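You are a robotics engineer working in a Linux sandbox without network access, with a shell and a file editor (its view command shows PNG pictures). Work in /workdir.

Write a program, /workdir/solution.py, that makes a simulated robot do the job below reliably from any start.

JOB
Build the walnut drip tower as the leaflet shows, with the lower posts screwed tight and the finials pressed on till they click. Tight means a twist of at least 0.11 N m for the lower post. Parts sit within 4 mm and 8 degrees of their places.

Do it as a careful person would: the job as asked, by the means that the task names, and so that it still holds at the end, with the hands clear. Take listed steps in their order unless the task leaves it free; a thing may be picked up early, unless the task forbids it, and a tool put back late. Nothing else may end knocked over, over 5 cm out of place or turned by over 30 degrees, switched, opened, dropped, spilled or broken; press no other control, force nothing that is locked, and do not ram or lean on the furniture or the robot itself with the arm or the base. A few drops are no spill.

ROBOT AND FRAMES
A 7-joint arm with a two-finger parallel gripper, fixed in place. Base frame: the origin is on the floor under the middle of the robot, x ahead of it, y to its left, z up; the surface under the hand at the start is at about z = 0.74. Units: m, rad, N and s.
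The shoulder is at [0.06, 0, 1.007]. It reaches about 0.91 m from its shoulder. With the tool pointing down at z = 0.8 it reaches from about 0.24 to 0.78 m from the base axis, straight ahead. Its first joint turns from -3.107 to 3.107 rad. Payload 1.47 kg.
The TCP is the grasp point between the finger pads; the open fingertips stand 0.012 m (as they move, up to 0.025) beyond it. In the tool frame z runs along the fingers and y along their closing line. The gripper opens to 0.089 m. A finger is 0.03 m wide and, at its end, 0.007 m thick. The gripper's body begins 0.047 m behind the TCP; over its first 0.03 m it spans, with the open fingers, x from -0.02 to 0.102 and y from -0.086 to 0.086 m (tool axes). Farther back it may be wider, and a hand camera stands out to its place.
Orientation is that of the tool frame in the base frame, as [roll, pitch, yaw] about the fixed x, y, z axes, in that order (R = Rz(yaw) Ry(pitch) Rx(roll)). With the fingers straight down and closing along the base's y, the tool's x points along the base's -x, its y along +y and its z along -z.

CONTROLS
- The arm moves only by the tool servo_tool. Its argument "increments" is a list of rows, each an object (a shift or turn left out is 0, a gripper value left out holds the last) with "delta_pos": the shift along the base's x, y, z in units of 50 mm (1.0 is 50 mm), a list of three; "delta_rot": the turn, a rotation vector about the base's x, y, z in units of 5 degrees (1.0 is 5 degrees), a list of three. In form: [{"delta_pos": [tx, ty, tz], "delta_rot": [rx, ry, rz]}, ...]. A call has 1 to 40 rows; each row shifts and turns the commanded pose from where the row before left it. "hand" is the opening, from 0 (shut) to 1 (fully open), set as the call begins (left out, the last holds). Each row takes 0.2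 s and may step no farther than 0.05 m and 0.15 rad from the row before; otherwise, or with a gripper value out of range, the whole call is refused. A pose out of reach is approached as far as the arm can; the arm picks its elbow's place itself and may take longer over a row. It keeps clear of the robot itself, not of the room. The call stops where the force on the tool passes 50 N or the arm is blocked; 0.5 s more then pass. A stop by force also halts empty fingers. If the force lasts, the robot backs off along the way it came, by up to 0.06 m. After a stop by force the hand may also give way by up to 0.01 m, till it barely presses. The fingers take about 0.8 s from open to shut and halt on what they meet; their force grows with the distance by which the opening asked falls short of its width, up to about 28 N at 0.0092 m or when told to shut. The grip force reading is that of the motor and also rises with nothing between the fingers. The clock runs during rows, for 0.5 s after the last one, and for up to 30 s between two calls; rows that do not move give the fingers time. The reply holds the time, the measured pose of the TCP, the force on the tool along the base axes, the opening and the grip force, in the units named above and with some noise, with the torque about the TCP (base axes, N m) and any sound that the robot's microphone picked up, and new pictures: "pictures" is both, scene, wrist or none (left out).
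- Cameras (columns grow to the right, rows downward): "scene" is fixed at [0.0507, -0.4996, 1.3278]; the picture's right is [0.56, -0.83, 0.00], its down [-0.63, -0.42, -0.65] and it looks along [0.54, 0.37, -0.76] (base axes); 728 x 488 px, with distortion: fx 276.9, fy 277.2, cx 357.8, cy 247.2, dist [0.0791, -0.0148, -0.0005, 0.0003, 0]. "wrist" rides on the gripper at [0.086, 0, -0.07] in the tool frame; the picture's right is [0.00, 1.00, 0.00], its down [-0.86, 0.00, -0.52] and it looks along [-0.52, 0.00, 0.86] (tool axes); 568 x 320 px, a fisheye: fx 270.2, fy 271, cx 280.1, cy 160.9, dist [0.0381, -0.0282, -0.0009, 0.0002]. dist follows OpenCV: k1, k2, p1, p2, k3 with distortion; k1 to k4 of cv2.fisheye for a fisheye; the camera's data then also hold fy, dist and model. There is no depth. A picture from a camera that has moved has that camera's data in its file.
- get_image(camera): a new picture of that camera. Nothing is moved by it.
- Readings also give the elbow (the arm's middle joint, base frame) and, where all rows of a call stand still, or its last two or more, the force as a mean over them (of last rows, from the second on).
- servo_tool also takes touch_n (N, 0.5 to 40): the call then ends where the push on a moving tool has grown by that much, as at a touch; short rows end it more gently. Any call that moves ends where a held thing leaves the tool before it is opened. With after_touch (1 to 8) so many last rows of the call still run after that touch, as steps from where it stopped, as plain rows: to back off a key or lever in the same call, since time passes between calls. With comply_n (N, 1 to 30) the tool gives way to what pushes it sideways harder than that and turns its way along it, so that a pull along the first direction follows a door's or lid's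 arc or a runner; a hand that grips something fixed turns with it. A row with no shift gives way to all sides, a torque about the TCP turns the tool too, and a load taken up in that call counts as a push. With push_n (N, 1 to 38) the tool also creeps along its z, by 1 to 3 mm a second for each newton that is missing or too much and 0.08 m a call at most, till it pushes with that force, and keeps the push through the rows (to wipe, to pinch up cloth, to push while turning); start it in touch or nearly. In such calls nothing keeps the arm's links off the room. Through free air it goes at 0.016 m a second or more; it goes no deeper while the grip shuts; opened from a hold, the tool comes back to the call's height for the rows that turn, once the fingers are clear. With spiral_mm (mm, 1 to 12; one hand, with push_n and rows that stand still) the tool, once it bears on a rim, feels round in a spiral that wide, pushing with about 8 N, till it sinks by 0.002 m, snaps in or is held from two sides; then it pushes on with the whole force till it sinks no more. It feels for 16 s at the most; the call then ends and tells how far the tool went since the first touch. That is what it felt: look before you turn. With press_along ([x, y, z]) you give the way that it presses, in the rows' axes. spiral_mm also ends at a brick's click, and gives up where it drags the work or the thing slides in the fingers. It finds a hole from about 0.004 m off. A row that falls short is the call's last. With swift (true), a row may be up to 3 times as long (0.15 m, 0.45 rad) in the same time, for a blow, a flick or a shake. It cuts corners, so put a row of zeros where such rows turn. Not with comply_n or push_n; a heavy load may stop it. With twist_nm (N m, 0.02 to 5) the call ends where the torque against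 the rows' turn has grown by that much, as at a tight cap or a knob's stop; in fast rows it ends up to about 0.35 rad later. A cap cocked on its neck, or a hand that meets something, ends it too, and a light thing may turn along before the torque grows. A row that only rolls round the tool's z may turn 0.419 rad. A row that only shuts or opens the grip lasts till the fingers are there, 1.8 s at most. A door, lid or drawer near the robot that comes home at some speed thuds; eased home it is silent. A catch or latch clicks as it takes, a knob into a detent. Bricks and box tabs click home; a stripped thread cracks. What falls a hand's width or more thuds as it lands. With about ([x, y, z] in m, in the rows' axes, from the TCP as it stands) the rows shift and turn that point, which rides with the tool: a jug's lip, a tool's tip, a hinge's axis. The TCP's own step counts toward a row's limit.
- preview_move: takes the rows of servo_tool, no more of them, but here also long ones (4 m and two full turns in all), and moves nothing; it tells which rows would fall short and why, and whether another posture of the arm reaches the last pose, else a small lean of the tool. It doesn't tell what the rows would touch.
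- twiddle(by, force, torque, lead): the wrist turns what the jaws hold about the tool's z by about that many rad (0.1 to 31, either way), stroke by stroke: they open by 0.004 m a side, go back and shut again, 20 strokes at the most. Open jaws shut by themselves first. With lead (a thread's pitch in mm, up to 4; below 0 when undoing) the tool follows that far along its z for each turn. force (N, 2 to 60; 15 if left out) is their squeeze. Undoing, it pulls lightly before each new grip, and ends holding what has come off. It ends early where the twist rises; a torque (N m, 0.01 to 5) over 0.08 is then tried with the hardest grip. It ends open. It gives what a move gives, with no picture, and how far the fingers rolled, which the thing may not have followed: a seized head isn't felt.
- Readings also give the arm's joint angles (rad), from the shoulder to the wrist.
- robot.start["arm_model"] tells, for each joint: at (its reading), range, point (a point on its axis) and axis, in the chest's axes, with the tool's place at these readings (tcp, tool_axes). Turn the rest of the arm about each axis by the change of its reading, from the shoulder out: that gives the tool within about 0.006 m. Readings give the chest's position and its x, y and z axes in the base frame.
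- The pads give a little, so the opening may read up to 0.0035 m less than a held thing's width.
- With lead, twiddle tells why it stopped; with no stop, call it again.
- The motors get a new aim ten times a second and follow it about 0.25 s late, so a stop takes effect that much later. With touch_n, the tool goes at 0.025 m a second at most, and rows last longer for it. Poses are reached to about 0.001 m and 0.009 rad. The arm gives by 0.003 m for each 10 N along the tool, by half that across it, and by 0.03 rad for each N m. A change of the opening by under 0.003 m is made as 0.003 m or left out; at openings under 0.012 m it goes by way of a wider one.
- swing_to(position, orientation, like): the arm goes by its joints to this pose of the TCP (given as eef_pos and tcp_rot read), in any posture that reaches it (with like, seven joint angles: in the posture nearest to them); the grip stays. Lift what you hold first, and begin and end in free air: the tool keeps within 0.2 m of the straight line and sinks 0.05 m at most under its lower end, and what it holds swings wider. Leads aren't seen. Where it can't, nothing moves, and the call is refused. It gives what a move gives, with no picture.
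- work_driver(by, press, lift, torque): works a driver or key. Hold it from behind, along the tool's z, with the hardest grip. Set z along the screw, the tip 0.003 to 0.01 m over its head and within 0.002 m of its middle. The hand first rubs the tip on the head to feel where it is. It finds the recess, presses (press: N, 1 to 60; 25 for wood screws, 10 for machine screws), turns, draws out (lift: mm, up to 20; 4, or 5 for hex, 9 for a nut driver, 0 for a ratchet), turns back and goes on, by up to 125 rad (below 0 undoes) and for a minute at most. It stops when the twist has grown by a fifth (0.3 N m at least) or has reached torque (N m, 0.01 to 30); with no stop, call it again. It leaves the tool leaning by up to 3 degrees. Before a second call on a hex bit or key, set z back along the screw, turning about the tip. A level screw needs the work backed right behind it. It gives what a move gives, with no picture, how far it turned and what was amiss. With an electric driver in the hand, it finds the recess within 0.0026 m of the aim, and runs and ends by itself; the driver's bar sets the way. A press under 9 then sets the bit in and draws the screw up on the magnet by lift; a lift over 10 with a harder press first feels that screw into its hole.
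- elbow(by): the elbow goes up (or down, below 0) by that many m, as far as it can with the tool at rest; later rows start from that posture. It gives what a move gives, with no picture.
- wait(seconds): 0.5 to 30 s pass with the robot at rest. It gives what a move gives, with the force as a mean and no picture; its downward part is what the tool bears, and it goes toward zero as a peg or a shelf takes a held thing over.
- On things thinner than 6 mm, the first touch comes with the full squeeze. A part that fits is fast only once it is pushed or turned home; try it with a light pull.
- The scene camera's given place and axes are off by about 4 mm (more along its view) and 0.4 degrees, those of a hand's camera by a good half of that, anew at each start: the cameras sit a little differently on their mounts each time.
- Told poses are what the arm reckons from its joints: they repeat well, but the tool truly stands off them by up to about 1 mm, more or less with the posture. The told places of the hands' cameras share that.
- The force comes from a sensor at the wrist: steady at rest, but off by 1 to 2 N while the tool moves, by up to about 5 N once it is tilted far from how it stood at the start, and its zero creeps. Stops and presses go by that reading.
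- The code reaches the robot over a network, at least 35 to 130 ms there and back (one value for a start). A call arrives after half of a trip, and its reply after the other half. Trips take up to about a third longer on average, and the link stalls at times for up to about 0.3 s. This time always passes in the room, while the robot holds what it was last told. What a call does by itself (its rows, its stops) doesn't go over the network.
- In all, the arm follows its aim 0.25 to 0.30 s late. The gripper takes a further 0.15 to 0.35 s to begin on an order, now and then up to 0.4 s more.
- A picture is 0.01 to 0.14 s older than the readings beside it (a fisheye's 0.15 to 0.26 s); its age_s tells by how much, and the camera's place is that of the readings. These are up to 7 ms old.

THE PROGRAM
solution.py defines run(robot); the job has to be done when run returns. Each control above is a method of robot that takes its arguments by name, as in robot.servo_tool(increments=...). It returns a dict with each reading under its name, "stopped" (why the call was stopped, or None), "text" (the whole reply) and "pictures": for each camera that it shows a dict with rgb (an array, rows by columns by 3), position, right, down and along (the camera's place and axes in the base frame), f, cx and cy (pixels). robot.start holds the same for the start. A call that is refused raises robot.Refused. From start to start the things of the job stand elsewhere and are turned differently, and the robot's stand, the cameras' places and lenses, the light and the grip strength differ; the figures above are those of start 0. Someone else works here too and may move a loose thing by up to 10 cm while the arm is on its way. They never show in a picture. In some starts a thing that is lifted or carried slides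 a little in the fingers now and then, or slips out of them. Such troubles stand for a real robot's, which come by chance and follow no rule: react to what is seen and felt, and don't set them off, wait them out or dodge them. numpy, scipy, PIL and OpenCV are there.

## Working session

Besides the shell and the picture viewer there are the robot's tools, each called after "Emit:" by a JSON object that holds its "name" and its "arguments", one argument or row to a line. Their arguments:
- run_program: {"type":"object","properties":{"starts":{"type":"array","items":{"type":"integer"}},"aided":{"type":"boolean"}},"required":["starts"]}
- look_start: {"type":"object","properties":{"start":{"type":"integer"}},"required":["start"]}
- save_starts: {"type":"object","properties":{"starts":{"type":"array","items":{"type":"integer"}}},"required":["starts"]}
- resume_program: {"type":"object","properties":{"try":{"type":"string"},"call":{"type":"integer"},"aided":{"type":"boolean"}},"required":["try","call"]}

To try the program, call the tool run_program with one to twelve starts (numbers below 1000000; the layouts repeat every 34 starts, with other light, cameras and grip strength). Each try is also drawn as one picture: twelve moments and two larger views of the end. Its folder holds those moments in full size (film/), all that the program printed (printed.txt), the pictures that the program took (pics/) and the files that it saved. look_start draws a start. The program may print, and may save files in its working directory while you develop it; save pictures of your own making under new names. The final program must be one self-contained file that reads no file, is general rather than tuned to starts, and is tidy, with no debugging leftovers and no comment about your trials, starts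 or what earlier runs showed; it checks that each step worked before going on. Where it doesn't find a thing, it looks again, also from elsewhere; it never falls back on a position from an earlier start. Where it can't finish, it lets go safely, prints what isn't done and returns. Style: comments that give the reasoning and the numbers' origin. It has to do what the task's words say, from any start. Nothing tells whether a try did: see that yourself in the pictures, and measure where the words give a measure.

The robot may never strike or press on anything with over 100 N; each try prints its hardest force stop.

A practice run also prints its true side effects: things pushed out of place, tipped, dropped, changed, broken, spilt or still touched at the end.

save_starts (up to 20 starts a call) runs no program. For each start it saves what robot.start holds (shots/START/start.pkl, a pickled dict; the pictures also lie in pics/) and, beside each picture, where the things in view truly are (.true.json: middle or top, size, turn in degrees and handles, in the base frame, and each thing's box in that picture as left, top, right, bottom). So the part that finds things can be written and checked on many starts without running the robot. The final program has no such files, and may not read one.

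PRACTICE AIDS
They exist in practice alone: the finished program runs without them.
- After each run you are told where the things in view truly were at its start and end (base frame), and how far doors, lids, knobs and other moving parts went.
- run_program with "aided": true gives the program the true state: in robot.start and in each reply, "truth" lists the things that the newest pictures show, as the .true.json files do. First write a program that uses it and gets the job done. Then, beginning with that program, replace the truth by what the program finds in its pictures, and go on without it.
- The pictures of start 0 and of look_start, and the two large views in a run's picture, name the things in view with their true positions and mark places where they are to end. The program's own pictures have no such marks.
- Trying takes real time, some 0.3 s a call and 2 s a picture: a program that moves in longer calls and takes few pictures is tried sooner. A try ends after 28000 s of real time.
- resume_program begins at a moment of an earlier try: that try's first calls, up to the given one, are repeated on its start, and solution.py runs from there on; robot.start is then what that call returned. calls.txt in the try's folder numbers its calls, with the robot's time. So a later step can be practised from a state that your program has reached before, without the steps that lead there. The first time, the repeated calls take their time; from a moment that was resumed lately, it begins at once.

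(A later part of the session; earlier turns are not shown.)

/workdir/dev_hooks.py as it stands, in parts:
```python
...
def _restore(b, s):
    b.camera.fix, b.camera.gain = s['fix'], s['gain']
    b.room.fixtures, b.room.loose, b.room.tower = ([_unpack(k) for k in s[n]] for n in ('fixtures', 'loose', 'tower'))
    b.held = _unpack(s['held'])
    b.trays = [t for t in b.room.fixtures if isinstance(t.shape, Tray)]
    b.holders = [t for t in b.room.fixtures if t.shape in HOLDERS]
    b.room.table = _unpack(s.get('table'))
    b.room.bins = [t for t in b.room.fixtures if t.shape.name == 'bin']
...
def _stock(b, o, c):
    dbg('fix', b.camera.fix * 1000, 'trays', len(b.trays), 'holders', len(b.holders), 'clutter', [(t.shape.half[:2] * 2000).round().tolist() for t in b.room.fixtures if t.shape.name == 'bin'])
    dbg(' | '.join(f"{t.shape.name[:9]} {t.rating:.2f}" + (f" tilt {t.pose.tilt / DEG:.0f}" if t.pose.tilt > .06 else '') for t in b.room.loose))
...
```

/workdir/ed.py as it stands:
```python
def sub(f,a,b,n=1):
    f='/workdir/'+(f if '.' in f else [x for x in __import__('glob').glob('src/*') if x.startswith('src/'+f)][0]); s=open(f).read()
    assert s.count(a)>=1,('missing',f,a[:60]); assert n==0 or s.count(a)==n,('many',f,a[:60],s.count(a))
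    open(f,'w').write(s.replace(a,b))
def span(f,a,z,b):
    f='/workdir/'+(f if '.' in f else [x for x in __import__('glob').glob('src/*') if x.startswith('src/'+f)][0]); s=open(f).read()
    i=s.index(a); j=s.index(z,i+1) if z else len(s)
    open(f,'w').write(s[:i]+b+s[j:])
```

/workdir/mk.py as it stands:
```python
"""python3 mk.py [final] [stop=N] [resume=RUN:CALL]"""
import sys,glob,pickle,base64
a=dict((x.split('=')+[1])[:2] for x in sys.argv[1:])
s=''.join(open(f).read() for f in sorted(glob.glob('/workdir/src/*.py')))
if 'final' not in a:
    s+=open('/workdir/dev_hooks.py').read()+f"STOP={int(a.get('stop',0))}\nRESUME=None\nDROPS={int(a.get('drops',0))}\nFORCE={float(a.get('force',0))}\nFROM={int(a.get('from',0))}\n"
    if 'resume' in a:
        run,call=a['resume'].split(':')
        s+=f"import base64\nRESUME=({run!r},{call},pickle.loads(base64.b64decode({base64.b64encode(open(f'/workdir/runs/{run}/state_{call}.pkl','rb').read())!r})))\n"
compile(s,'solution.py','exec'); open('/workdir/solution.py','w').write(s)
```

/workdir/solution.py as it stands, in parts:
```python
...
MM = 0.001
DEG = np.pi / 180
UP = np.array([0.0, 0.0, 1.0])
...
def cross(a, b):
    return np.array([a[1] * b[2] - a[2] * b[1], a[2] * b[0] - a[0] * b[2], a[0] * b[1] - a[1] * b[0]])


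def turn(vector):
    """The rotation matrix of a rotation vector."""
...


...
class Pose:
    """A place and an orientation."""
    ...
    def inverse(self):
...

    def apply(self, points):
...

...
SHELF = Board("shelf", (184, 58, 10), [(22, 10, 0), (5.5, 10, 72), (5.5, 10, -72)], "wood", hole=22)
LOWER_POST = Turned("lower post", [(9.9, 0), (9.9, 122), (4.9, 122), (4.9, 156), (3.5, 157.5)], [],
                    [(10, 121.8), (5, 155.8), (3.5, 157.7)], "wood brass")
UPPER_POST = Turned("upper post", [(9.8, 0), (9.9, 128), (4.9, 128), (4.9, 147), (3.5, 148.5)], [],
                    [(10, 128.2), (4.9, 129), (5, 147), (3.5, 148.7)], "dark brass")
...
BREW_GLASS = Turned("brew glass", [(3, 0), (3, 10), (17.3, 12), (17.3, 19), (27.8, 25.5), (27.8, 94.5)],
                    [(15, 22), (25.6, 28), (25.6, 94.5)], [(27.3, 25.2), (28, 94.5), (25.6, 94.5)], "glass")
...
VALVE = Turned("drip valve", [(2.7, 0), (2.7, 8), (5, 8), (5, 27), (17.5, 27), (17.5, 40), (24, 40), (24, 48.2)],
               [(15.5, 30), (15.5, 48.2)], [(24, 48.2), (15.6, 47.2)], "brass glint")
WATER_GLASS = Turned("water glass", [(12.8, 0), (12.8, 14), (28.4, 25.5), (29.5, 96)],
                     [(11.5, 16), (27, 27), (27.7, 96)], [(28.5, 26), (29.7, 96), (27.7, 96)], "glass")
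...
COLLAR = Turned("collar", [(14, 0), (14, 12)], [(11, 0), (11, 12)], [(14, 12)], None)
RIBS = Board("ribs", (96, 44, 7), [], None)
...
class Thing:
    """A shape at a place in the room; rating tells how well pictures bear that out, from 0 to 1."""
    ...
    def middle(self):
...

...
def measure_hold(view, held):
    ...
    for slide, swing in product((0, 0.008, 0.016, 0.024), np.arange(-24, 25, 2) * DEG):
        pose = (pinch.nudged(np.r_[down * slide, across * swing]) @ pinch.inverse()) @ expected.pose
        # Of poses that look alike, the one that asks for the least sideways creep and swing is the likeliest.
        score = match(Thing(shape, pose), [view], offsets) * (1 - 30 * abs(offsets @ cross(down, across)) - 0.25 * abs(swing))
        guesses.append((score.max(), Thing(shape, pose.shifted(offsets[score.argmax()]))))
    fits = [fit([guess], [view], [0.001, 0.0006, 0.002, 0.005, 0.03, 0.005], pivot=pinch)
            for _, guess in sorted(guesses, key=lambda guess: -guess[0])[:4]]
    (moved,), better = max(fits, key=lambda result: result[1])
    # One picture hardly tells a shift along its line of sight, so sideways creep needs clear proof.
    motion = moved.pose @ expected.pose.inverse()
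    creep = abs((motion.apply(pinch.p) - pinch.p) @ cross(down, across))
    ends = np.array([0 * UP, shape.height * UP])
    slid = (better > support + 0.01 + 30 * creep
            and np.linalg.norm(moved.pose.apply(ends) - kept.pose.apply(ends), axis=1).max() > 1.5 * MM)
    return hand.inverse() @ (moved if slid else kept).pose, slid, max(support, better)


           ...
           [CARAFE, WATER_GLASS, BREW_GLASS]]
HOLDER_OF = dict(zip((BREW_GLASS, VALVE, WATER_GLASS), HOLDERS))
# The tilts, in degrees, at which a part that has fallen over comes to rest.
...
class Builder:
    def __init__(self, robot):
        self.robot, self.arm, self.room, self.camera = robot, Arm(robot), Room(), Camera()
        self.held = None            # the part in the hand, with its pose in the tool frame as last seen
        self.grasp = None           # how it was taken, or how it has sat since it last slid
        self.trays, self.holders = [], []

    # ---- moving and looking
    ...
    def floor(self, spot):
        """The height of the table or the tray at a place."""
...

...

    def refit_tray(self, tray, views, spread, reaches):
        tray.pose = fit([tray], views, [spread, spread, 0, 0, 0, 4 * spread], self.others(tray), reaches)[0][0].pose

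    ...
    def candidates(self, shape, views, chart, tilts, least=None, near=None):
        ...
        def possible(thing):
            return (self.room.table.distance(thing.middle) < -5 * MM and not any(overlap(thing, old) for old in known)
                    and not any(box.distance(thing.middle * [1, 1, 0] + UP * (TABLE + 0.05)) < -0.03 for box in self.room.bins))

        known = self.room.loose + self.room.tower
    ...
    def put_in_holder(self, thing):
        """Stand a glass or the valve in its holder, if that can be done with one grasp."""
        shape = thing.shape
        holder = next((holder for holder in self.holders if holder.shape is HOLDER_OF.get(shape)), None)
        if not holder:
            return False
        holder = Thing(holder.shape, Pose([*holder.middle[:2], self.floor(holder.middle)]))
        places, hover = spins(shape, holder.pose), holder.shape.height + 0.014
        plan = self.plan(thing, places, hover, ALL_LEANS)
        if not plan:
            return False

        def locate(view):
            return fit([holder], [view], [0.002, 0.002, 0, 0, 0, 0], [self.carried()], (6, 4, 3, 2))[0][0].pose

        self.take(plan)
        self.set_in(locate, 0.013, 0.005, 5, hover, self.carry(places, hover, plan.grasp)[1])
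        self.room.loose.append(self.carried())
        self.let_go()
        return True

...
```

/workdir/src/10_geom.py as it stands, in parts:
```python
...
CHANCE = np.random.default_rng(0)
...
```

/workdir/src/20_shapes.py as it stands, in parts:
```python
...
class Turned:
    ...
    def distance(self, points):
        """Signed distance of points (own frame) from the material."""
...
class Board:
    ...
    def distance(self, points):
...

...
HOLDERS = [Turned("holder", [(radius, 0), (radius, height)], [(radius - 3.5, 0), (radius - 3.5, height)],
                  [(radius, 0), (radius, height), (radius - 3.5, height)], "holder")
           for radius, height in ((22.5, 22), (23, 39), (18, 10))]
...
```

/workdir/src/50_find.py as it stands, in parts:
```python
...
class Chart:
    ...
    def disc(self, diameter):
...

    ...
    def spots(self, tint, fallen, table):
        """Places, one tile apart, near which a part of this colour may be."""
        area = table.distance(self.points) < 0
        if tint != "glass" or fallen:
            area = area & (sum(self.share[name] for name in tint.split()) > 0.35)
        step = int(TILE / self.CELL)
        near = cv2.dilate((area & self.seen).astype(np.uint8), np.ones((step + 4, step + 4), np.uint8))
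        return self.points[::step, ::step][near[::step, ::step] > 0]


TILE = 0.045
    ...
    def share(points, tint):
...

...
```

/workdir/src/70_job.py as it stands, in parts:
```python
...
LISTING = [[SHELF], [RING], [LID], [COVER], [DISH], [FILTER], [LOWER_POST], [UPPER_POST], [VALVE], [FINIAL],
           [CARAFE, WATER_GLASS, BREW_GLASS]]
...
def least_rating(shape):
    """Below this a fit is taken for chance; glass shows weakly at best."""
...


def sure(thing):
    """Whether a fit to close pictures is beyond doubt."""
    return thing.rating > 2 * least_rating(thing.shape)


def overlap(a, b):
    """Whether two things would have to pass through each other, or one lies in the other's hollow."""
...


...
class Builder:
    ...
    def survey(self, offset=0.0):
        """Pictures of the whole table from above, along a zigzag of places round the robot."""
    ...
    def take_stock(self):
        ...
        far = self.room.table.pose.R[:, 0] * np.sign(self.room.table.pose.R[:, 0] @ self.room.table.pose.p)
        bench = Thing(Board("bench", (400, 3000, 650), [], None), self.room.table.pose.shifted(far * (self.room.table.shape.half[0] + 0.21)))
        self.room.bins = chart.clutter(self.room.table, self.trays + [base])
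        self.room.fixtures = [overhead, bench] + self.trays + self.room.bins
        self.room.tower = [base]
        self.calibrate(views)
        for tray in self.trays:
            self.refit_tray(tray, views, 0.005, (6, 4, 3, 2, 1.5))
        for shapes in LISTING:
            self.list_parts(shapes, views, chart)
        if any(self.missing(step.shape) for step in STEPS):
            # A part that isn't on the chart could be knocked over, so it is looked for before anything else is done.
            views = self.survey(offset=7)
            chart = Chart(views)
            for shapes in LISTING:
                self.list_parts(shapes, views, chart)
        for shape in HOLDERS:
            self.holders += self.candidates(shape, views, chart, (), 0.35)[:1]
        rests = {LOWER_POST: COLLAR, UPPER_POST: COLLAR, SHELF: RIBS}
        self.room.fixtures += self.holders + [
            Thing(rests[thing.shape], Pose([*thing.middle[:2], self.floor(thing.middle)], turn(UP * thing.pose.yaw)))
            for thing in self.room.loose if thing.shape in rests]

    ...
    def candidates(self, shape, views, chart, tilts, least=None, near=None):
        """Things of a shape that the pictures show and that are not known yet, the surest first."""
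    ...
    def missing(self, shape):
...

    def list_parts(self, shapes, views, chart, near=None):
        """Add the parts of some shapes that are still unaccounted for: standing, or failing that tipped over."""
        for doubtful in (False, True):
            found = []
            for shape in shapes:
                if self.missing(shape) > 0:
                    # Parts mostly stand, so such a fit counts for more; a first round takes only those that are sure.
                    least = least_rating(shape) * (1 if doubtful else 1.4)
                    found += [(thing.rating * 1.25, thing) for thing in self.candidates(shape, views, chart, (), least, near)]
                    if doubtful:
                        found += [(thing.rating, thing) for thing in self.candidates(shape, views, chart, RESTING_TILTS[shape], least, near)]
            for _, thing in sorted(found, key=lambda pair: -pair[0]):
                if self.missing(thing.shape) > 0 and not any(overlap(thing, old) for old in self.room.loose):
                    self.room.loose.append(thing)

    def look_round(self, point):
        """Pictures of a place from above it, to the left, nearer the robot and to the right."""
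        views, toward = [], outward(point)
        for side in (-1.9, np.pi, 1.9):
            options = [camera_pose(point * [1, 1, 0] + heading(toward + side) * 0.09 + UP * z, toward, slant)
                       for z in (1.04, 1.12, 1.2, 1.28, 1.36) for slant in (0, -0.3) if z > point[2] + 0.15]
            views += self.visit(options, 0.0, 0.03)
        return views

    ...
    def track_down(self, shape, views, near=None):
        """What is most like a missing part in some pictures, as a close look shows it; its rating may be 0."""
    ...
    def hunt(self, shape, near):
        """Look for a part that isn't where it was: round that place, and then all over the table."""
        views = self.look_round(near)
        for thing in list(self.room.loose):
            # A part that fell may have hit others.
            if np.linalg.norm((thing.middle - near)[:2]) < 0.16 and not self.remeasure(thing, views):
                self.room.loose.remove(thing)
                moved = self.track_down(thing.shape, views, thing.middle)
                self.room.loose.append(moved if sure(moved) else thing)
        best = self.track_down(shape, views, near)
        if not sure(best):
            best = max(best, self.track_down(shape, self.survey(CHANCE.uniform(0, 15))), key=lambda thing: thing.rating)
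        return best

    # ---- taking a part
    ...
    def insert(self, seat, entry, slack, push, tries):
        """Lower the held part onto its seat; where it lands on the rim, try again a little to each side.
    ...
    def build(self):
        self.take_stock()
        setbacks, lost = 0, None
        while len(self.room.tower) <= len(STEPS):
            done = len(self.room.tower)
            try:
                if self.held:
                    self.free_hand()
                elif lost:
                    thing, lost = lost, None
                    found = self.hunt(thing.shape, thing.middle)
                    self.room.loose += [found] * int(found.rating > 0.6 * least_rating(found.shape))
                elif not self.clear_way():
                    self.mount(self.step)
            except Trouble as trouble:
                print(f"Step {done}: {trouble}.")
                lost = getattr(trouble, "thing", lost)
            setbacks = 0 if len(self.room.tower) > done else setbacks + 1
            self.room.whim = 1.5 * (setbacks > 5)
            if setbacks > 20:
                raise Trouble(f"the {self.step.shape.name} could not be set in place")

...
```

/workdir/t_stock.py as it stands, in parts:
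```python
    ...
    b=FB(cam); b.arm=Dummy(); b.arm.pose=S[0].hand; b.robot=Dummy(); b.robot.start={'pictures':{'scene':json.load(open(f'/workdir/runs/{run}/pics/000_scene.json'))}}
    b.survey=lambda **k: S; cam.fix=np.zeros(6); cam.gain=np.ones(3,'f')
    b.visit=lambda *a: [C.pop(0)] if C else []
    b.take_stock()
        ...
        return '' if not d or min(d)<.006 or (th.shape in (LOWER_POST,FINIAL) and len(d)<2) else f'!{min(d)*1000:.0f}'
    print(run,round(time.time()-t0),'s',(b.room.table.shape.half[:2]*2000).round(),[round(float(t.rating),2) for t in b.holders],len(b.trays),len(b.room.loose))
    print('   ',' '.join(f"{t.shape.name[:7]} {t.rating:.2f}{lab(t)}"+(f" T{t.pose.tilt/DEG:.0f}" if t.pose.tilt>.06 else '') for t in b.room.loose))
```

View /workdir/v/a.png

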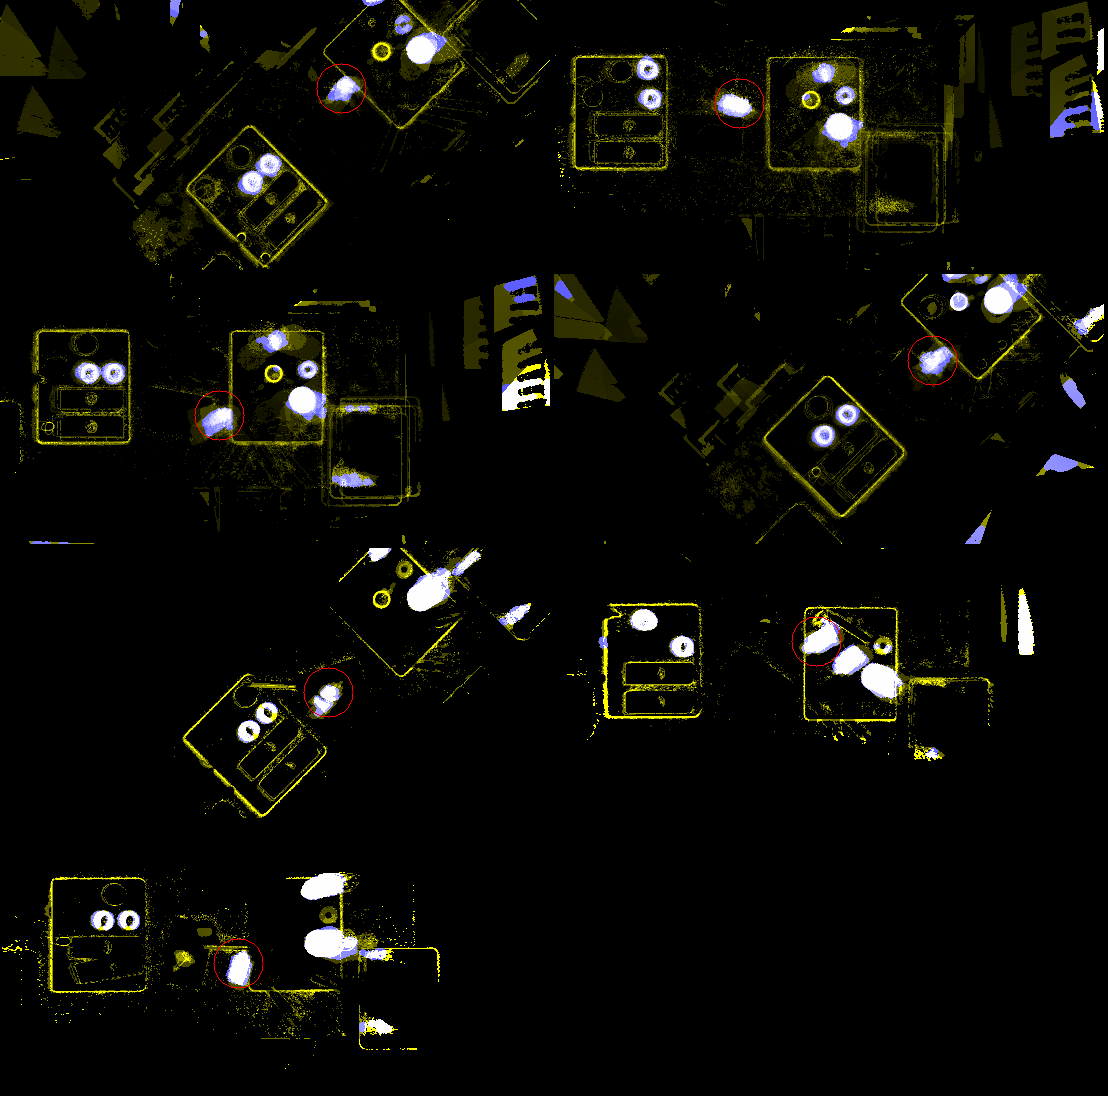

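```bash
cd /workdir; cat > /tmp/e.py <<'EOF'
import sys; sys.path.insert(0,'/workdir')
from ed import *
span('50','''        area = table.distance(self.points) < 0
        if tint != "glass"''','''        return self.points[::step''','''        area = (self.seen & (table.distance(self.points) < 0)).astype(np.uint8)
        if tint != "glass" or fallen:
            area &= sum(self.share[name] for name in tint.split()) > 0.35
        if fallen:
            # Blurred edges take on all sorts of colours, but only in thin lines.
            area = cv2.morphologyEx(area, cv2.MORPH_OPEN, self.disc(0.02 if tint == "glass" else 0.009))
        step = int(TILE / self.CELL)
        near = cv2.dilate(area, np.ones((step + 4, step + 4), np.uint8))
''')
span('70','''        for shapes in LISTING:
            self.list_parts(shapes, views, chart)
        if any(''','''        for shape in HOLDERS:''','''        for shapes in LISTING:
            self.list_standing(shapes, views, chart)
        for shape in sum(LISTING, []):
            # A part that isn't known could be knocked over, so it is looked for before anything else is done.
            for _ in range(self.missing(shape)):
                self.adopt(self.comb(self.track_down(shape, views)))
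''')
span('70','    def list_parts(self','    def look_round','''    def list_standing(self, shapes, views, chart):
        """Add the parts of some shapes that clearly stand upright."""
        found = [thing for shape in shapes for thing in self.candidates(shape, views, chart, (), 0.33)]
        for thing in sorted(found, key=lambda thing: -thing.rating):
            if self.missing(thing.shape) > 0 and not any(overlap(thing, old) for old in self.room.loose):
                self.room.loose.append(thing)

    def adopt(self, thing):
        """Take a fit for a loose part, unless it is mere chance. Reaching for it will tell."""
        if thing.rating > 0.6 * least_rating(thing.shape):
            self.room.loose.append(thing)

''')
sub('70','''        best = self.track_down(shape, views, near)
        if not sure(best):
            best = max(best, self.track_down(shape, self.survey(CHANCE.uniform(0, 15))), key=lambda thing: thing.rating)
        return best
''','''        return self.comb(self.track_down(shape, views, near))

    def comb(self, found):
        """Unless what was found is beyond doubt, see whether new pictures of the whole table show something better."""
        if sure(found):
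            return found
        return max(found, self.track_down(found.shape, self.survey(CHANCE.uniform(3, 12))), key=lambda thing: thing.rating)
''')
sub('70','''                    found = self.hunt(thing.shape, thing.middle)
                    self.room.loose += [found] * int(found.rating > 0.6 * least_rating(found.shape))
''','''                    self.adopt(self.hunt(thing.shape, thing.middle))
''')
sub('70','return thing.rating > 2 * least_rating(thing.shape)','return thing.rating > (0.24 if thing.shape.colour == "glass" else 0.45)')
sub('t_stock.py',"b.visit=lambda *a: [C.pop(0)] if C else []","b.visit=lambda *a: [C.pop(0)] if C else []; b.misses=[]; b.look_close=lambda t: []")
sub('t_stock.py','b.survey=lambda **k: S','b.survey=lambda *a,**k: S')
EOF
python3 /tmp/e.py; export OMP_NUM_THREADS=1; (timeout 570 python3 -u t_stock.py 018_start19 018_start20 018_start15 017_start13 017_start14 > /tmp/r1.txt 2>&1 & timeout 570 python3 -u t_stock.py 018_start21 016_start18 016_start0  018_start11 018_start30 > /tmp/r2.txt 2>&1; wait); cat /tmp/r1.txt /tmp/r2.txt | cut -c1-330
```

```text
018_start19 116 s [ 511. 1303.] [0.62, 0.55] 2 18
    shelf 0.80 shelf 0.79 seat ri 0.75 seat ri 0.73 lid 0.62 carafe  0.74 shower  0.63 stone f 0.61 lower p 0.59 lower p 0.56 upper p 0.62 upper p 0.58 drip va 0.56 finial 0.62 finial 0.34 water g 0.51 carafe 0.45 brew gl 0.25 T90
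018_start20 178 s [ 508. 1301.] [0.63, 0.61, 0.48] 2 18
    shelf 0.81 shelf 0.76 seat ri 0.74 seat ri 0.70 lid 0.64 carafe  0.73 shower  0.66 stone f 0.62 lower p 0.58 lower p 0.50 upper p 0.63 upper p 0.56 finial 0.63 finial 0.42 water g 0.49 carafe 0.48 drip va 0.45 T90 brew gl 0.35 T50
018_start15 97 s [ 509. 1305.] [0.63, 0.61, 0.53] 2 18
    shelf 0.80 shelf 0.72 seat ri 0.70 seat ri 0.70 lid 0.59 carafe  0.78 shower  0.65 stone f 0.63 lower p 0.48 lower p 0.48 upper p 0.55 upper p 0.54 finial 0.59 finial 0.57 brew gl 0.54 carafe 0.51 water g 0.46 drip va 0.49 T61
017_start13 99 s [ 511. 1319.] [0.65, 0.61, 0.58] 2 18
    shelf 0.82 shelf 0.79 seat ri 0.74 seat ri 0.69 lid 0.61 carafe  0.76 shower  0.69 stone f 0.61 lower p 0.44 lower p 0.42 upper p 0.60 upper p 0.60 finial 0.64 finial 0.63 brew gl 0.50 carafe 0.48 water g 0.45 drip va 0.55 T180
018_start21 134 s [ 509. 1313.] [0.6, 0.47] 2 18
    shelf 0.78 shelf 0.76 seat ri 0.72 seat ri 0.66 lid 0.59 carafe  0.70 shower  0.55 stone f 0.56 lower p 0.47 lower p 0.46 upper p 0.56 upper p 0.52 drip va 0.63 finial 0.64 finial 0.56 carafe 0.50 water g 0.44 brew gl 0.27 T63
016_start18 129 s [ 507. 1311.] [0.58, 0.5, 0.52] 2 18
    shelf 0.79 shelf 0.73 seat ri 0.68 seat ri 0.66 lid 0.60 carafe  0.71 shower  0.63 stone f 0.56 lower p 0.44 lower p 0.41 upper p 0.56 upper p 0.51 drip va 0.65 finial 0.54 finial 0.49 carafe 0.49 water g 0.40 brew gl 0.28 T46
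016_start0 126 s [ 509. 1315.] [0.61, 0.6, 0.5] 2 18
    shelf 0.82 shelf 0.81 seat ri 0.76 seat ri 0.75 lid 0.64 carafe  0.75 shower  0.65 stone f 0.63 lower p 0.61 lower p 0.56 upper p 0.68 upper p 0.65 finial 0.62 finial 0.57 brew gl 0.58 carafe 0.53 water g 0.52 drip va 0.45 T63
018_start11 98 s [ 510. 1307.] [0.68, 0.59, 0.35] 2 18
    shelf 0.85 shelf 0.81 seat ri 0.76 seat ri 0.75 lid 0.64 carafe  0.80 shower  0.69 stone f 0.59 lower p 0.49 lower p 0.47 upper p 0.60 upper p 0.59 finial 0.66 finial 0.63 brew gl 0.62 carafe 0.57 water g 0.54 drip va 0.55 T180
```

```bash
cd /workdir; cat > /tmp/e.py <<'EOF'
import sys; sys.path.insert(0,'/workdir')
from ed import *
span('70','''        for shape in HOLDERS:
            self.holders +=''','    def refit_tray','''        for thing in self.room.loose:
            support = SUPPORTS.get(thing.shape)
            if support and thing.pose.tilt < 10 * DEG:
                self.room.fixtures.append(Thing(support, Pose([*thing.middle[:2], self.floor(thing.middle)], turn(UP * thing.pose.yaw))))
            elif support in HOLDERS:
                self.room.fixtures += self.candidates(support, views, chart, (), 0.3)[:1]

''')
sub('70','HOLDER_OF = dict(zip((BREW_GLASS, VALVE, WATER_GLASS), HOLDERS))','SUPPORTS = {LOWER_POST: COLLAR, UPPER_POST: COLLAR, SHELF: RIBS, **dict(zip((BREW_GLASS, VALVE, WATER_GLASS), HOLDERS))}')
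sub('70','''        holder = next((holder for holder in self.holders if holder.shape is HOLDER_OF.get(shape)), None)
        if not holder:
            return False
''','''        holder = next((other for other in self.room.fixtures if other.shape in HOLDERS and other.shape is SUPPORTS.get(shape)), None)
        if not holder:
            return False
''')
sub('70','''        self.trays, self.holders = [], []
''','''        self.trays = []
''')
sub('70','''            return (self.room.table.distance(thing.middle) < -5 * MM
                    and (shape in HOLDERS or not any(overlap(thing, old) for old in known))
''','''            return (self.room.table.distance(thing.middle) < -5 * MM and not any(overlap(thing, old) for old in known)
''')
sub('50','''    # One picture hardly tells a shift along its line of sight, so sideways creep needs clear proof.
    motion = moved.pose @ expected.pose.inverse()
    creep = abs((motion.apply(pinch.p) - pinch.p) @ cross(down, across))
''','''    # One picture hardly tells a shift along its line of sight, so any creep but a downward one needs clear proof.
    shift = (moved.pose @ expected.pose.inverse()).apply(pinch.p) - pinch.p
    creep = abs(shift @ cross(down, across)) + max(-shift @ down, 0)
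''')
sub('dev_hooks.py',"'holders', len(b.holders)","'holders', sum(t.shape in HOLDERS for t in b.room.fixtures)")
sub('dev_hooks.py',"    b.holders = [t for t in b.room.fixtures if t.shape in HOLDERS]\n","    b.holders = [t for t in b.room.fixtures if t.shape in HOLDERS]; b.misses = []\n")
sub('t_stock.py',"for t in b.holders]","for t in b.room.fixtures if t.shape in HOLDERS]")
EOF
python3 /tmp/e.py; export OMP_NUM_THREADS=1; timeout 200 python3 t_dry.py 5 | cut -c1-200;  python3 mk.py stop=9 force=0.6; python3 -m pyflakes solution.py 2>/dev/null | head
```

```text
== start 5 base r 0.381
   4 carafe cover pick [-7. 37. -1.] cost 2.38 5.47 r 0.395 spare [331.] gap 1.0 pinch [-13.   -0.   21.1]
   done 63 s rows 1274
```

Emit:
{"name": "run_program", "arguments": {
  "starts": [34,36,39,41,53,58],
  "aided": true
}}

```text
start 34: the program ran to its end; ended at 1762 s after 350 calls; force stops 0; side effects: none; picture: runs/023_start34/film.png
truly, at the start (base frame, m): walnut tower base middle [0.454, -0.121, 0.754], turned -158.0 degrees; upper post middle [0.556, 0.085, 0.82], turned -90.0 degrees; tower shelf middle [0.544, -0.425, 0.758], turned -90.0 degrees; white seat ring middle [0.384, -0.355, 0.754], turned -90.0 degrees; upper post middle [0.556, 0.03, 0.82], turned -90.0 degrees; tower shelf middle [0.462, -0.425, 0.758], turned -90.0 degrees; white seat ring middle [0.384, -0.43, 0.754], turned -90.0 degrees; drip carafe middle [0.466, 0.205, 0.796], turned -90.0 degrees; carafe cover middle [0.371, 0.22, 0.753], turned -90.0 degrees; brew glass middle [0.421, 0.038, 0.793], turned 109.0 degrees; stone filter middle [0.339, 0.101, 0.775], turned 156.0 degrees; shower dish middle [0.254, -0.095, 0.748], turned 44.0 degrees; drip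 valve middle [0.337, -0.6, 0.754], turned 111.0 degrees; water glass middle [0.28, 0.211, 0.794], turned 5.0 degrees; tower lid middle [0.308, -0.4, 0.76], turned -90.0 degrees; lower post middle [0.556, 0.24, 0.824], turned -90.0 degrees
truly, at the end (base frame, m): walnut tower base middle [0.454, -0.121, 0.754], turned -157.0 degrees; upper post middle [0.556, 0.085, 0.82], turned -90.0 degrees; tower shelf middle [0.544, -0.425, 0.758], turned -90.0 degrees; white seat ring middle [0.384, -0.355, 0.754], turned -90.0 degrees; upper post middle [0.556, 0.03, 0.82], turned -90.0 degrees; tower shelf middle [0.462, -0.425, 0.758], turned -90.0 degrees; white seat ring middle [0.384, -0.43, 0.754], turned -90.0 degrees; drip carafe middle [0.454, -0.12, 0.808], turned -125.0 degrees; carafe cover middle [0.454, -0.119, 0.858], turned -159.0 degrees; brew glass middle [0.421, 0.038, 0.793], turned 109.0 degrees; stone filter middle [0.339, 0.101, 0.775], turned 156.0 degrees; shower dish middle [0.254, -0.095, 0.748], turned 44.0 degrees; drip valve middle [0.337, -0.6, 0.754], turned 111.0 degrees; water glass middle [0.28, 0.211, 0.794], turned 5.0 degrees; tower lid middle [0.308, -0.4, 0.76], turned -90.0 degrees; lower post middle [0.387, -0.149, 0.837], turned -153.0 degrees
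Step 2: the lower post has slipped out of the fingers.
Step 3: the carafe has slipped out of the fingers.
Step 4: the carafe cover has slipped out of the fingers.
Step 4: the carafe cover can't be grasped where it is.
Step 4: the fingers have missed the carafe cover.
Step 4: the carafe cover can't be grasped where it is.
Step 4: the carafe cover can't be grasped where it is.
Step 4: the carafe cover can't be grasped where it is.
Step 4: the carafe cover can't be grasped where it is.
Step 4: the carafe cover can't be grasped where it is.
Step 4: the carafe cover can't be grasped where it is.
Step 4: the carafe cover can't be grasped where it is.
Step 4: the carafe cover can't be grasped where it is.
Giving up: the carafe cover could not be set in place. Not in place: carafe cover, shelf, seat ring, brew glass, stone filter, shower dish, upper post, upper post, shelf, finial, finial, seat ring, drip valve, water glass, lid

start 36: the program ran to its end; ended at 1906 s after 443 calls; force stops 0; side effects: none; picture: runs/023_start36/film.png
truly, at the start (base frame, m): walnut tower base middle [0.538, 0.004, 0.754], turned -75.0 degrees; upper post middle [0.621, 0.24, 0.82], turned -90.0 degrees; tower shelf middle [0.594, -0.275, 0.758], turned -90.0 degrees; white seat ring middle [0.434, -0.205, 0.754], turned -90.0 degrees; upper post middle [0.621, 0.185, 0.82], turned -90.0 degrees; tower shelf middle [0.512, -0.275, 0.758], turned -90.0 degrees; white seat ring middle [0.434, -0.28, 0.754], turned -90.0 degrees; drip carafe middle [0.53, 0.359, 0.796], turned -90.0 degrees; carafe cover middle [0.435, 0.373, 0.753], turned -90.0 degrees; brew glass middle [0.408, 0.009, 0.787], turned -8.0 degrees; stone filter middle [0.449, 0.255, 0.775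], turned -177.0 degrees; shower dish middle [0.356, 0.102, 0.748], turned -71.0 degrees; drip valve middle [0.45, -0.497, 0.764], turned -160.0 degrees; water glass middle [0.345, 0.28, 0.794], turned -114.0 degrees; tower lid middle [0.351, -0.271, 0.76], turned 90.0 degrees; lower post middle [0.62, 0.395, 0.824], turned -90.0 degrees
truly, at the end (base frame, m): walnut tower base middle [0.538, 0.004, 0.754], turned -75.0 degrees; upper post middle [0.621, 0.24, 0.82], turned -90.0 degrees; tower shelf middle [0.539, 0.005, 0.885], turned -75.0 degrees; white seat ring middle [0.538, 0.005, 0.89], turned -66.0 degrees; upper post middle [0.621, 0.185, 0.82], turned -90.0 degrees; tower shelf middle [0.512, -0.274, 0.758], turned -90.0 degrees; white seat ring middle [0.464, -0.08, 0.748], turned 40.0 degrees; drip carafe middle [0.538, 0.003, 0.808], turned -4.0 degrees; carafe cover middle [0.539, 0.004, 0.858], turned 156.0 degrees; brew glass middle [0.329, 0.021, 0.768], turned 82.0 degrees; stone filter middle [0.449, 0.255, 0.775], turned -177.0 degrees; shower dish middle [0.356, 0.102, 0.748], turned -71.0 degrees; drip valve middle [0.45, -0.497, 0.764], turned -160.0 degrees; water glass middle [0.345, 0.28, 0.794], turned -114.0 degrees; tower lid middle [0.351, -0.269, 0.76], turned 89.0 degrees; lower post middle [0.557, -0.066, 0.837], turned -136.0 degrees
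Step 2: the lower post has slipped out of the fingers.
Step 3: the carafe has slipped out of the fingers.
Step 3: the arm was stopped on its way.
Step 3: the arm was stopped on its way.
Step 3: the carafe was laid down to be taken anew.
Step 3: the carafe has fallen off.
Step 4: the carafe cover has slipped out of the fingers.
Step 4: the carafe cover isn't where it was.
Step 4: the carafe cover isn't where it was.
Step 6: the seat ring has slipped out of the fingers.
Step 6: the arm was stopped on its way.
Step 7: the brew glass isn't where it was.
olution.py", line 1576, in remeasure
    (guess,), _ = fit([guess], views, [0.003, 0.003, 0.002, lean, lean, lean], others, (6, 4))
                  ~~~^^^^^^^^^^^^^^^^^^^^^^^^^^^^^^^^^^^^^^^^^^^^^^^^^^^^^^^^^^^^^^^^^^^^^^^^^
  File "solution.py", line 786, in fit
    camera, pivot = views[0].camera, pivot or Pose(things[0].middle)
                    ~~~~~^^^
IndexError: list index out of range

start 39: the program ran to its end; ended at 532 s after 97 calls; force stops 0; side effects: none; picture: runs/023_start39/film.png
truly, at the start (base frame, m): walnut tower base middle [0.437, -0.05, 0.754], turned 24.0 degrees; upper post middle [0.537, 0.188, 0.82], turned -89.0 degrees; tower shelf middle [0.544, -0.325, 0.758], turned -90.0 degrees; white seat ring middle [0.299, -0.368, 0.754], turned -175.0 degrees; upper post middle [0.537, 0.133, 0.82], turned -89.0 degrees; tower shelf middle [0.462, -0.325, 0.758], turned -90.0 degrees; white seat ring middle [0.384, -0.33, 0.754], turned -90.0 degrees; drip carafe middle [0.445, 0.306, 0.796], turned -89.0 degrees; carafe cover middle [0.272, 0.333, 0.753], turned -8.0 degrees; brew glass middle [0.321, 0.133, 0.793], turned -87.0 degrees; stone filter middle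 [0.362, 0.251, 0.775], turned 11.0 degrees; shower dish middle [0.271, 0.03, 0.748], turned 76.0 degrees; drip valve middle [0.339, -0.466, 0.77], turned -104.0 degrees; water glass middle [0.284, 0.259, 0.794], turned -89.0 degrees; tower lid middle [0.3, -0.269, 0.76], turned -147.0 degrees; lower post middle [0.534, 0.343, 0.824], turned -89.0 degrees
truly, at the end (base frame, m): walnut tower base middle [0.437, -0.049, 0.754], turned 25.0 degrees; upper post middle [0.537, 0.188, 0.82], turned -89.0 degrees; tower shelf middle [0.544, -0.325, 0.758], turned -90.0 degrees; white seat ring middle [0.299, -0.368, 0.754], turned -175.0 degrees; upper post middle [0.537, 0.133, 0.82], turned -89.0 degrees; tower shelf middle [0.462, -0.325, 0.758], turned -90.0 degrees; white seat ring middle [0.384, -0.33, 0.754], turned -90.0 degrees; drip carafe middle [0.381, 0.214, 0.785], turned -14.0 degrees; carafe cover middle [0.272, 0.333, 0.753], turned -8.0 degrees; brew glass middle [0.387, 0.131, 0.773], turned -104.0 degrees; stone filter middle [0.361, 0.251, 0.775], turned 11.0 degrees; shower dish middle [0.271, 0.03, 0.748], turned 76.0 degrees; drip valve middle [0.339, -0.466, 0.77], turned -104.0 degrees; water glass middle [0.284, 0.259, 0.794], turned -89.0 degrees; tower lid middle [0.3, -0.269, 0.76], turned -147.0 degrees; lower post middle [0.371, -0.079, 0.837], turned -142.0 degrees
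Step 3: the carafe has slipped out of the fingers.
Step 3: the carafe isn't where it was.
olution.py", line 1576, in remeasure
    (guess,), _ = fit([guess], views, [0.003, 0.003, 0.002, lean, lean, lean], others, (6, 4))
                  ~~~^^^^^^^^^^^^^^^^^^^^^^^^^^^^^^^^^^^^^^^^^^^^^^^^^^^^^^^^^^^^^^^^^^^^^^^^^
  File "solution.py", line 786, in fit
    camera, pivot = views[0].camera, pivot or Pose(things[0].middle)
                    ~~~~~^^^
IndexError: list index out of range

start 41: the program ran to its end; ended at 3294 s after 678 calls; force stops 0; side effects: none; picture: runs/023_start41/film.png
truly, at the start (base frame, m): walnut tower base middle [0.532, -0.149, 0.754], turned 170.0 degrees; upper post middle [0.606, 0.135, 0.82], turned -90.0 degrees; tower shelf middle [0.594, -0.375, 0.758], turned -90.0 degrees; white seat ring middle [0.385, -0.309, 0.754], turned 3.0 degrees; upper post middle [0.606, 0.08, 0.82], turned -90.0 degrees; tower shelf middle [0.512, -0.375, 0.758], turned -90.0 degrees; white seat ring middle [0.434, -0.38, 0.754], turned -90.0 degrees; drip carafe middle [0.516, 0.255, 0.796], turned -90.0 degrees; carafe cover middle [0.421, 0.27, 0.753], turned -90.0 degrees; brew glass middle [0.483, 0.073, 0.793], turned -40.0 degrees; stone filter middle [0.436, 0.17, 0.775], turned -90.0 degrees; shower dish middle [0.33, -0.01, 0.748], turned -47.0 degrees; drip valve middle [0.4, -0.548, 0.764], turned -11.0 degrees; water glass middle [0.354, 0.21, 0.794], turned -90.0 degrees; tower lid middle [0.354, -0.464, 0.76], turned -15.0 degrees; lower post middle [0.606, 0.29, 0.824], turned -90.0 degrees
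truly, at the end (base frame, m): walnut tower base middle [0.532, -0.149, 0.754], turned 170.0 degrees; upper post middle [0.606, 0.135, 0.82], turned -90.0 degrees; tower shelf middle [0.532, -0.148, 0.885], turned 170.0 degrees; white seat ring middle [0.532, -0.148, 0.89], turned 25.0 degrees; upper post middle [0.606, 0.08, 0.82], turned -90.0 degrees; tower shelf middle [0.512, -0.375, 0.758], turned -91.0 degrees; white seat ring middle [0.458, -0.319, 0.773], turned -98.0 degrees; drip carafe middle [0.533, -0.151, 0.808], turned -135.0 degrees; carafe cover middle [0.533, -0.151, 0.858], turned -136.0 degrees; brew glass middle [0.532, -0.148, 0.921], turned 155.0 degrees; stone filter middle [0.445, 0.142, 0.761], turned 164.0 degrees; shower dish middle [0.33, -0.01, 0.748], turned -47.0 degrees; drip valve middle [0.4, -0.548, 0.764], turned -11.0 degrees; water glass middle [0.354, 0.21, 0.794], turned -90.0 degrees; tower lid middle [0.354, -0.464, 0.76], turned -15.0 degrees; lower post middle [0.603, -0.161, 0.837], turned -174.0 degrees
Step 1: the lower post has slipped out of the fingers.
Step 2: the lower post has slipped out of the fingers.
Step 2: the lower post isn't where it was.
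Step 5: the shelf has slipped out of the fingers.
Step 6: the seat ring has slipped out of the fingers.
Step 7: the brew glass has slipped out of the fingers.
Step 7: the brew glass isn't where it was.
Step 7: there is no free way for the arm.
Step 7: there is no free way for the arm.
Step 7: there is no free way for the arm.
Step 7: the brew glass was laid down to be taken anew.
Step 8: the stone filter has slipped out of the fingers.
Step 8: the stone filter isn't where it was.
Step 8: the stone filter isn't where it was.
Step 8: the stone filter can't be grasped where it is.
Step 8: the stone filter can't be grasped where it is.
Step 8: the stone filter can't be grasped where it is.
Step 8: the stone filter can't be grasped where it is.
Step 8: the stone filter can't be grasped where it is.
Step 8: the stone filter can't be grasped where it is.
Step 8: the stone filter can't be grasped where it is.
Step 8: the stone filter can't be grasped where it is.
Giving up: the stone filter could not be set in place. Not in place: stone filter, shower dish, upper post, upper post, shelf, finial, finial, seat ring, drip valve, water glass, lid

start 53: the program ran to its end; ended at 1880 s after 328 calls; force stops 0; side effects: none; picture: runs/023_start53/film.png
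truly, at the start (base frame, m): walnut tower base middle [0.546, -0.285, 0.754], turned -92.0 degrees; upper post middle [0.606, -0.015, 0.82], turned -90.0 degrees; tower shelf middle [0.594, -0.525, 0.758], turned -90.0 degrees; white seat ring middle [0.434, -0.455, 0.754], turned -90.0 degrees; upper post middle [0.606, -0.07, 0.82], turned -90.0 degrees; tower shelf middle [0.512, -0.525, 0.758], turned -90.0 degrees; white seat ring middle [0.347, -0.465, 0.754], turned 102.0 degrees; drip carafe middle [0.516, 0.105, 0.796], turned -90.0 degrees; carafe cover middle [0.421, 0.12, 0.753], turned -90.0 degrees; brew glass middle [0.452, -0.194, 0.768], turned 164.0 degrees; stone filter middle [0.436, 0.02, 0.775], turned -90.0 degrees; shower dish middle [0.379, -0.24, 0.748], turned 34.0 degrees; drip valve middle [0.416, -0.625, 0.77], turned -90.0 degrees; water glass middle [0.354, 0.06, 0.794], turned -90.0 degrees; tower lid middle [0.354, -0.548, 0.76], turned 167.0 degrees; lower post middle [0.606, 0.14, 0.824], turned -90.0 degrees
truly, at the end (base frame, m): walnut tower base middle [0.545, -0.286, 0.754], turned -92.0 degrees; upper post middle [0.608, -0.022, 0.82], turned -85.0 degrees; tower shelf middle [0.594, -0.525, 0.758], turned -90.0 degrees; white seat ring middle [0.434, -0.455, 0.754], turned -90.0 degrees; upper post middle [0.612, -0.077, 0.82], turned -85.0 degrees; tower shelf middle [0.512, -0.525, 0.758], turned -90.0 degrees; white seat ring middle [0.347, -0.465, 0.754], turned 102.0 degrees; drip carafe middle [0.507, 0.09, 0.796], turned -85.0 degrees; carafe cover middle [0.411, 0.096, 0.753], turned -85.0 degrees; brew glass middle [0.459, -0.196, 0.768], turned 166.0 degrees; stone filter middle [0.435, -0.002, 0.775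], turned -85.0 degrees; shower dish middle [0.378, -0.241, 0.748], turned 34.0 degrees; drip valve middle [0.416, -0.625, 0.77], turned -90.0 degrees; water glass middle [0.354, 0.018, 0.796], turned -87.0 degrees; tower lid middle [0.354, -0.548, 0.76], turned 167.0 degrees; lower post middle [0.542, -0.358, 0.837], turned -84.0 degrees
Step 1: the lower post has slipped and is barely held.
Step 1: the lower post isn't where it was.
Step 1: the lower post has slipped out of the fingers.
Step 1: the lower post isn't where it was.
Step 1: the lower post has slipped out of the fingers.
Step 2: no lower post is to be seen.
Step 2: no lower post is to be seen.
Step 2: no lower post is to be seen.
Step 2: no lower post is to be seen.
Step 2: no lower post is to be seen.
Step 2: no lower post is to be seen.
Step 2: no lower post is to be seen.
Step 2: no lower post is to be seen.
Step 2: no lower post is to be seen.
Step 2: no lower post is to be seen.
Step 2: no lower post is to be seen.
Giving up: the lower post could not be set in place. Not in place: lower post, carafe, carafe cover, shelf, seat ring, brew glass, stone filter, shower dish, upper post, upper post, shelf, finial, finial, seat ring, drip valve, water glass, lid

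start 58: the program ran to its end; ended at 1747 s after 359 calls; force stops 0; side effects: slowdrip brew on the floor; picture: runs/023_start58/film.png
truly, at the start (base frame, m): walnut tower base middle [0.483, -0.076, 0.754], turned -79.0 degrees; upper post middle [0.606, 0.135, 0.82], turned -90.0 degrees; tower shelf middle [0.594, -0.375, 0.758], turned -90.0 degrees; white seat ring middle [0.434, -0.305, 0.754], turned -90.0 degrees; upper post middle [0.606, 0.08, 0.82], turned -90.0 degrees; tower shelf middle [0.512, -0.375, 0.758], turned -90.0 degrees; white seat ring middle [0.434, -0.38, 0.754], turned -90.0 degrees; drip carafe middle [0.516, 0.255, 0.796], turned -90.0 degrees; carafe cover middle [0.421, 0.27, 0.753], turned -90.0 degrees; brew glass middle [0.527, 0.075, 0.793], turned -85.0 degrees; stone filter middle [0.436, 0.17, 0.775], turned -90.0 degrees; shower dish middle [0.315, -0.051, 0.748], turned -132.0 degrees; drip valve middle [0.324, -0.481, 0.77], turned -54.0 degrees; water glass middle [0.354, 0.21, 0.794], turned -90.0 degrees; tower lid middle [0.351, -0.379, 0.76], turned 115.0 degrees; lower post middle [0.606, 0.29, 0.824], turned -90.0 degrees
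truly, at the end (base frame, m): walnut tower base middle [0.483, -0.076, 0.754], turned -79.0 degrees; upper post middle [0.606, 0.135, 0.82], turned -90.0 degrees; tower shelf middle [0.484, -0.076, 0.885], turned -79.0 degrees; white seat ring middle [0.434, -0.305, 0.754], turned -90.0 degrees; upper post middle [0.606, 0.08, 0.82], turned -90.0 degrees; tower shelf middle [0.512, -0.375, 0.758], turned -90.0 degrees; white seat ring middle [0.484, -0.077, 0.89], turned -41.0 degrees; drip carafe middle [0.484, -0.077, 0.808], turned -156.0 degrees; carafe cover middle [0.484, -0.077, 0.858], turned -132.0 degrees; brew glass middle [0.075, -1.178, 0.028], turned 91.0 degrees; stone filter middle [0.436, 0.17, 0.775], turned -90.0 degrees; shower dish middle [0.315, -0.051, 0.748], turned -132.0 degrees; drip valve middle [0.324, -0.481, 0.77], turned -54.0 degrees; water glass middle [0.354, 0.21, 0.794], turned -90.0 degrees; tower lid middle [0.351, -0.379, 0.76], turned 115.0 degrees; lower post middle [0.497, -0.147, 0.837], turned -149.0 degrees
Step 3: the carafe has slipped out of the fingers.
Step 6: the seat ring has slipped out of the fingers.
Step 7: the brew glass has slipped out of the fingers.
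Step 7: no brew glass is to be seen.
Step 7: no brew glass is to be seen.
Step 7: no brew glass is to be seen.
Step 7: no brew glass is to be seen.
Step 7: no brew glass is to be seen.
Step 7: no brew glass is to be seen.
Step 7: no brew glass is to be seen.
Step 7: no brew glass is to be seen.
Step 7: no brew glass is to be seen.
Step 7: no brew glass is to be seen.
Giving up: the brew glass could not be set in place. Not in place: brew glass, stone filter, shower dish, upper post, upper post, shelf, finial, finial, seat ring, drip valve, water glass, lid
```

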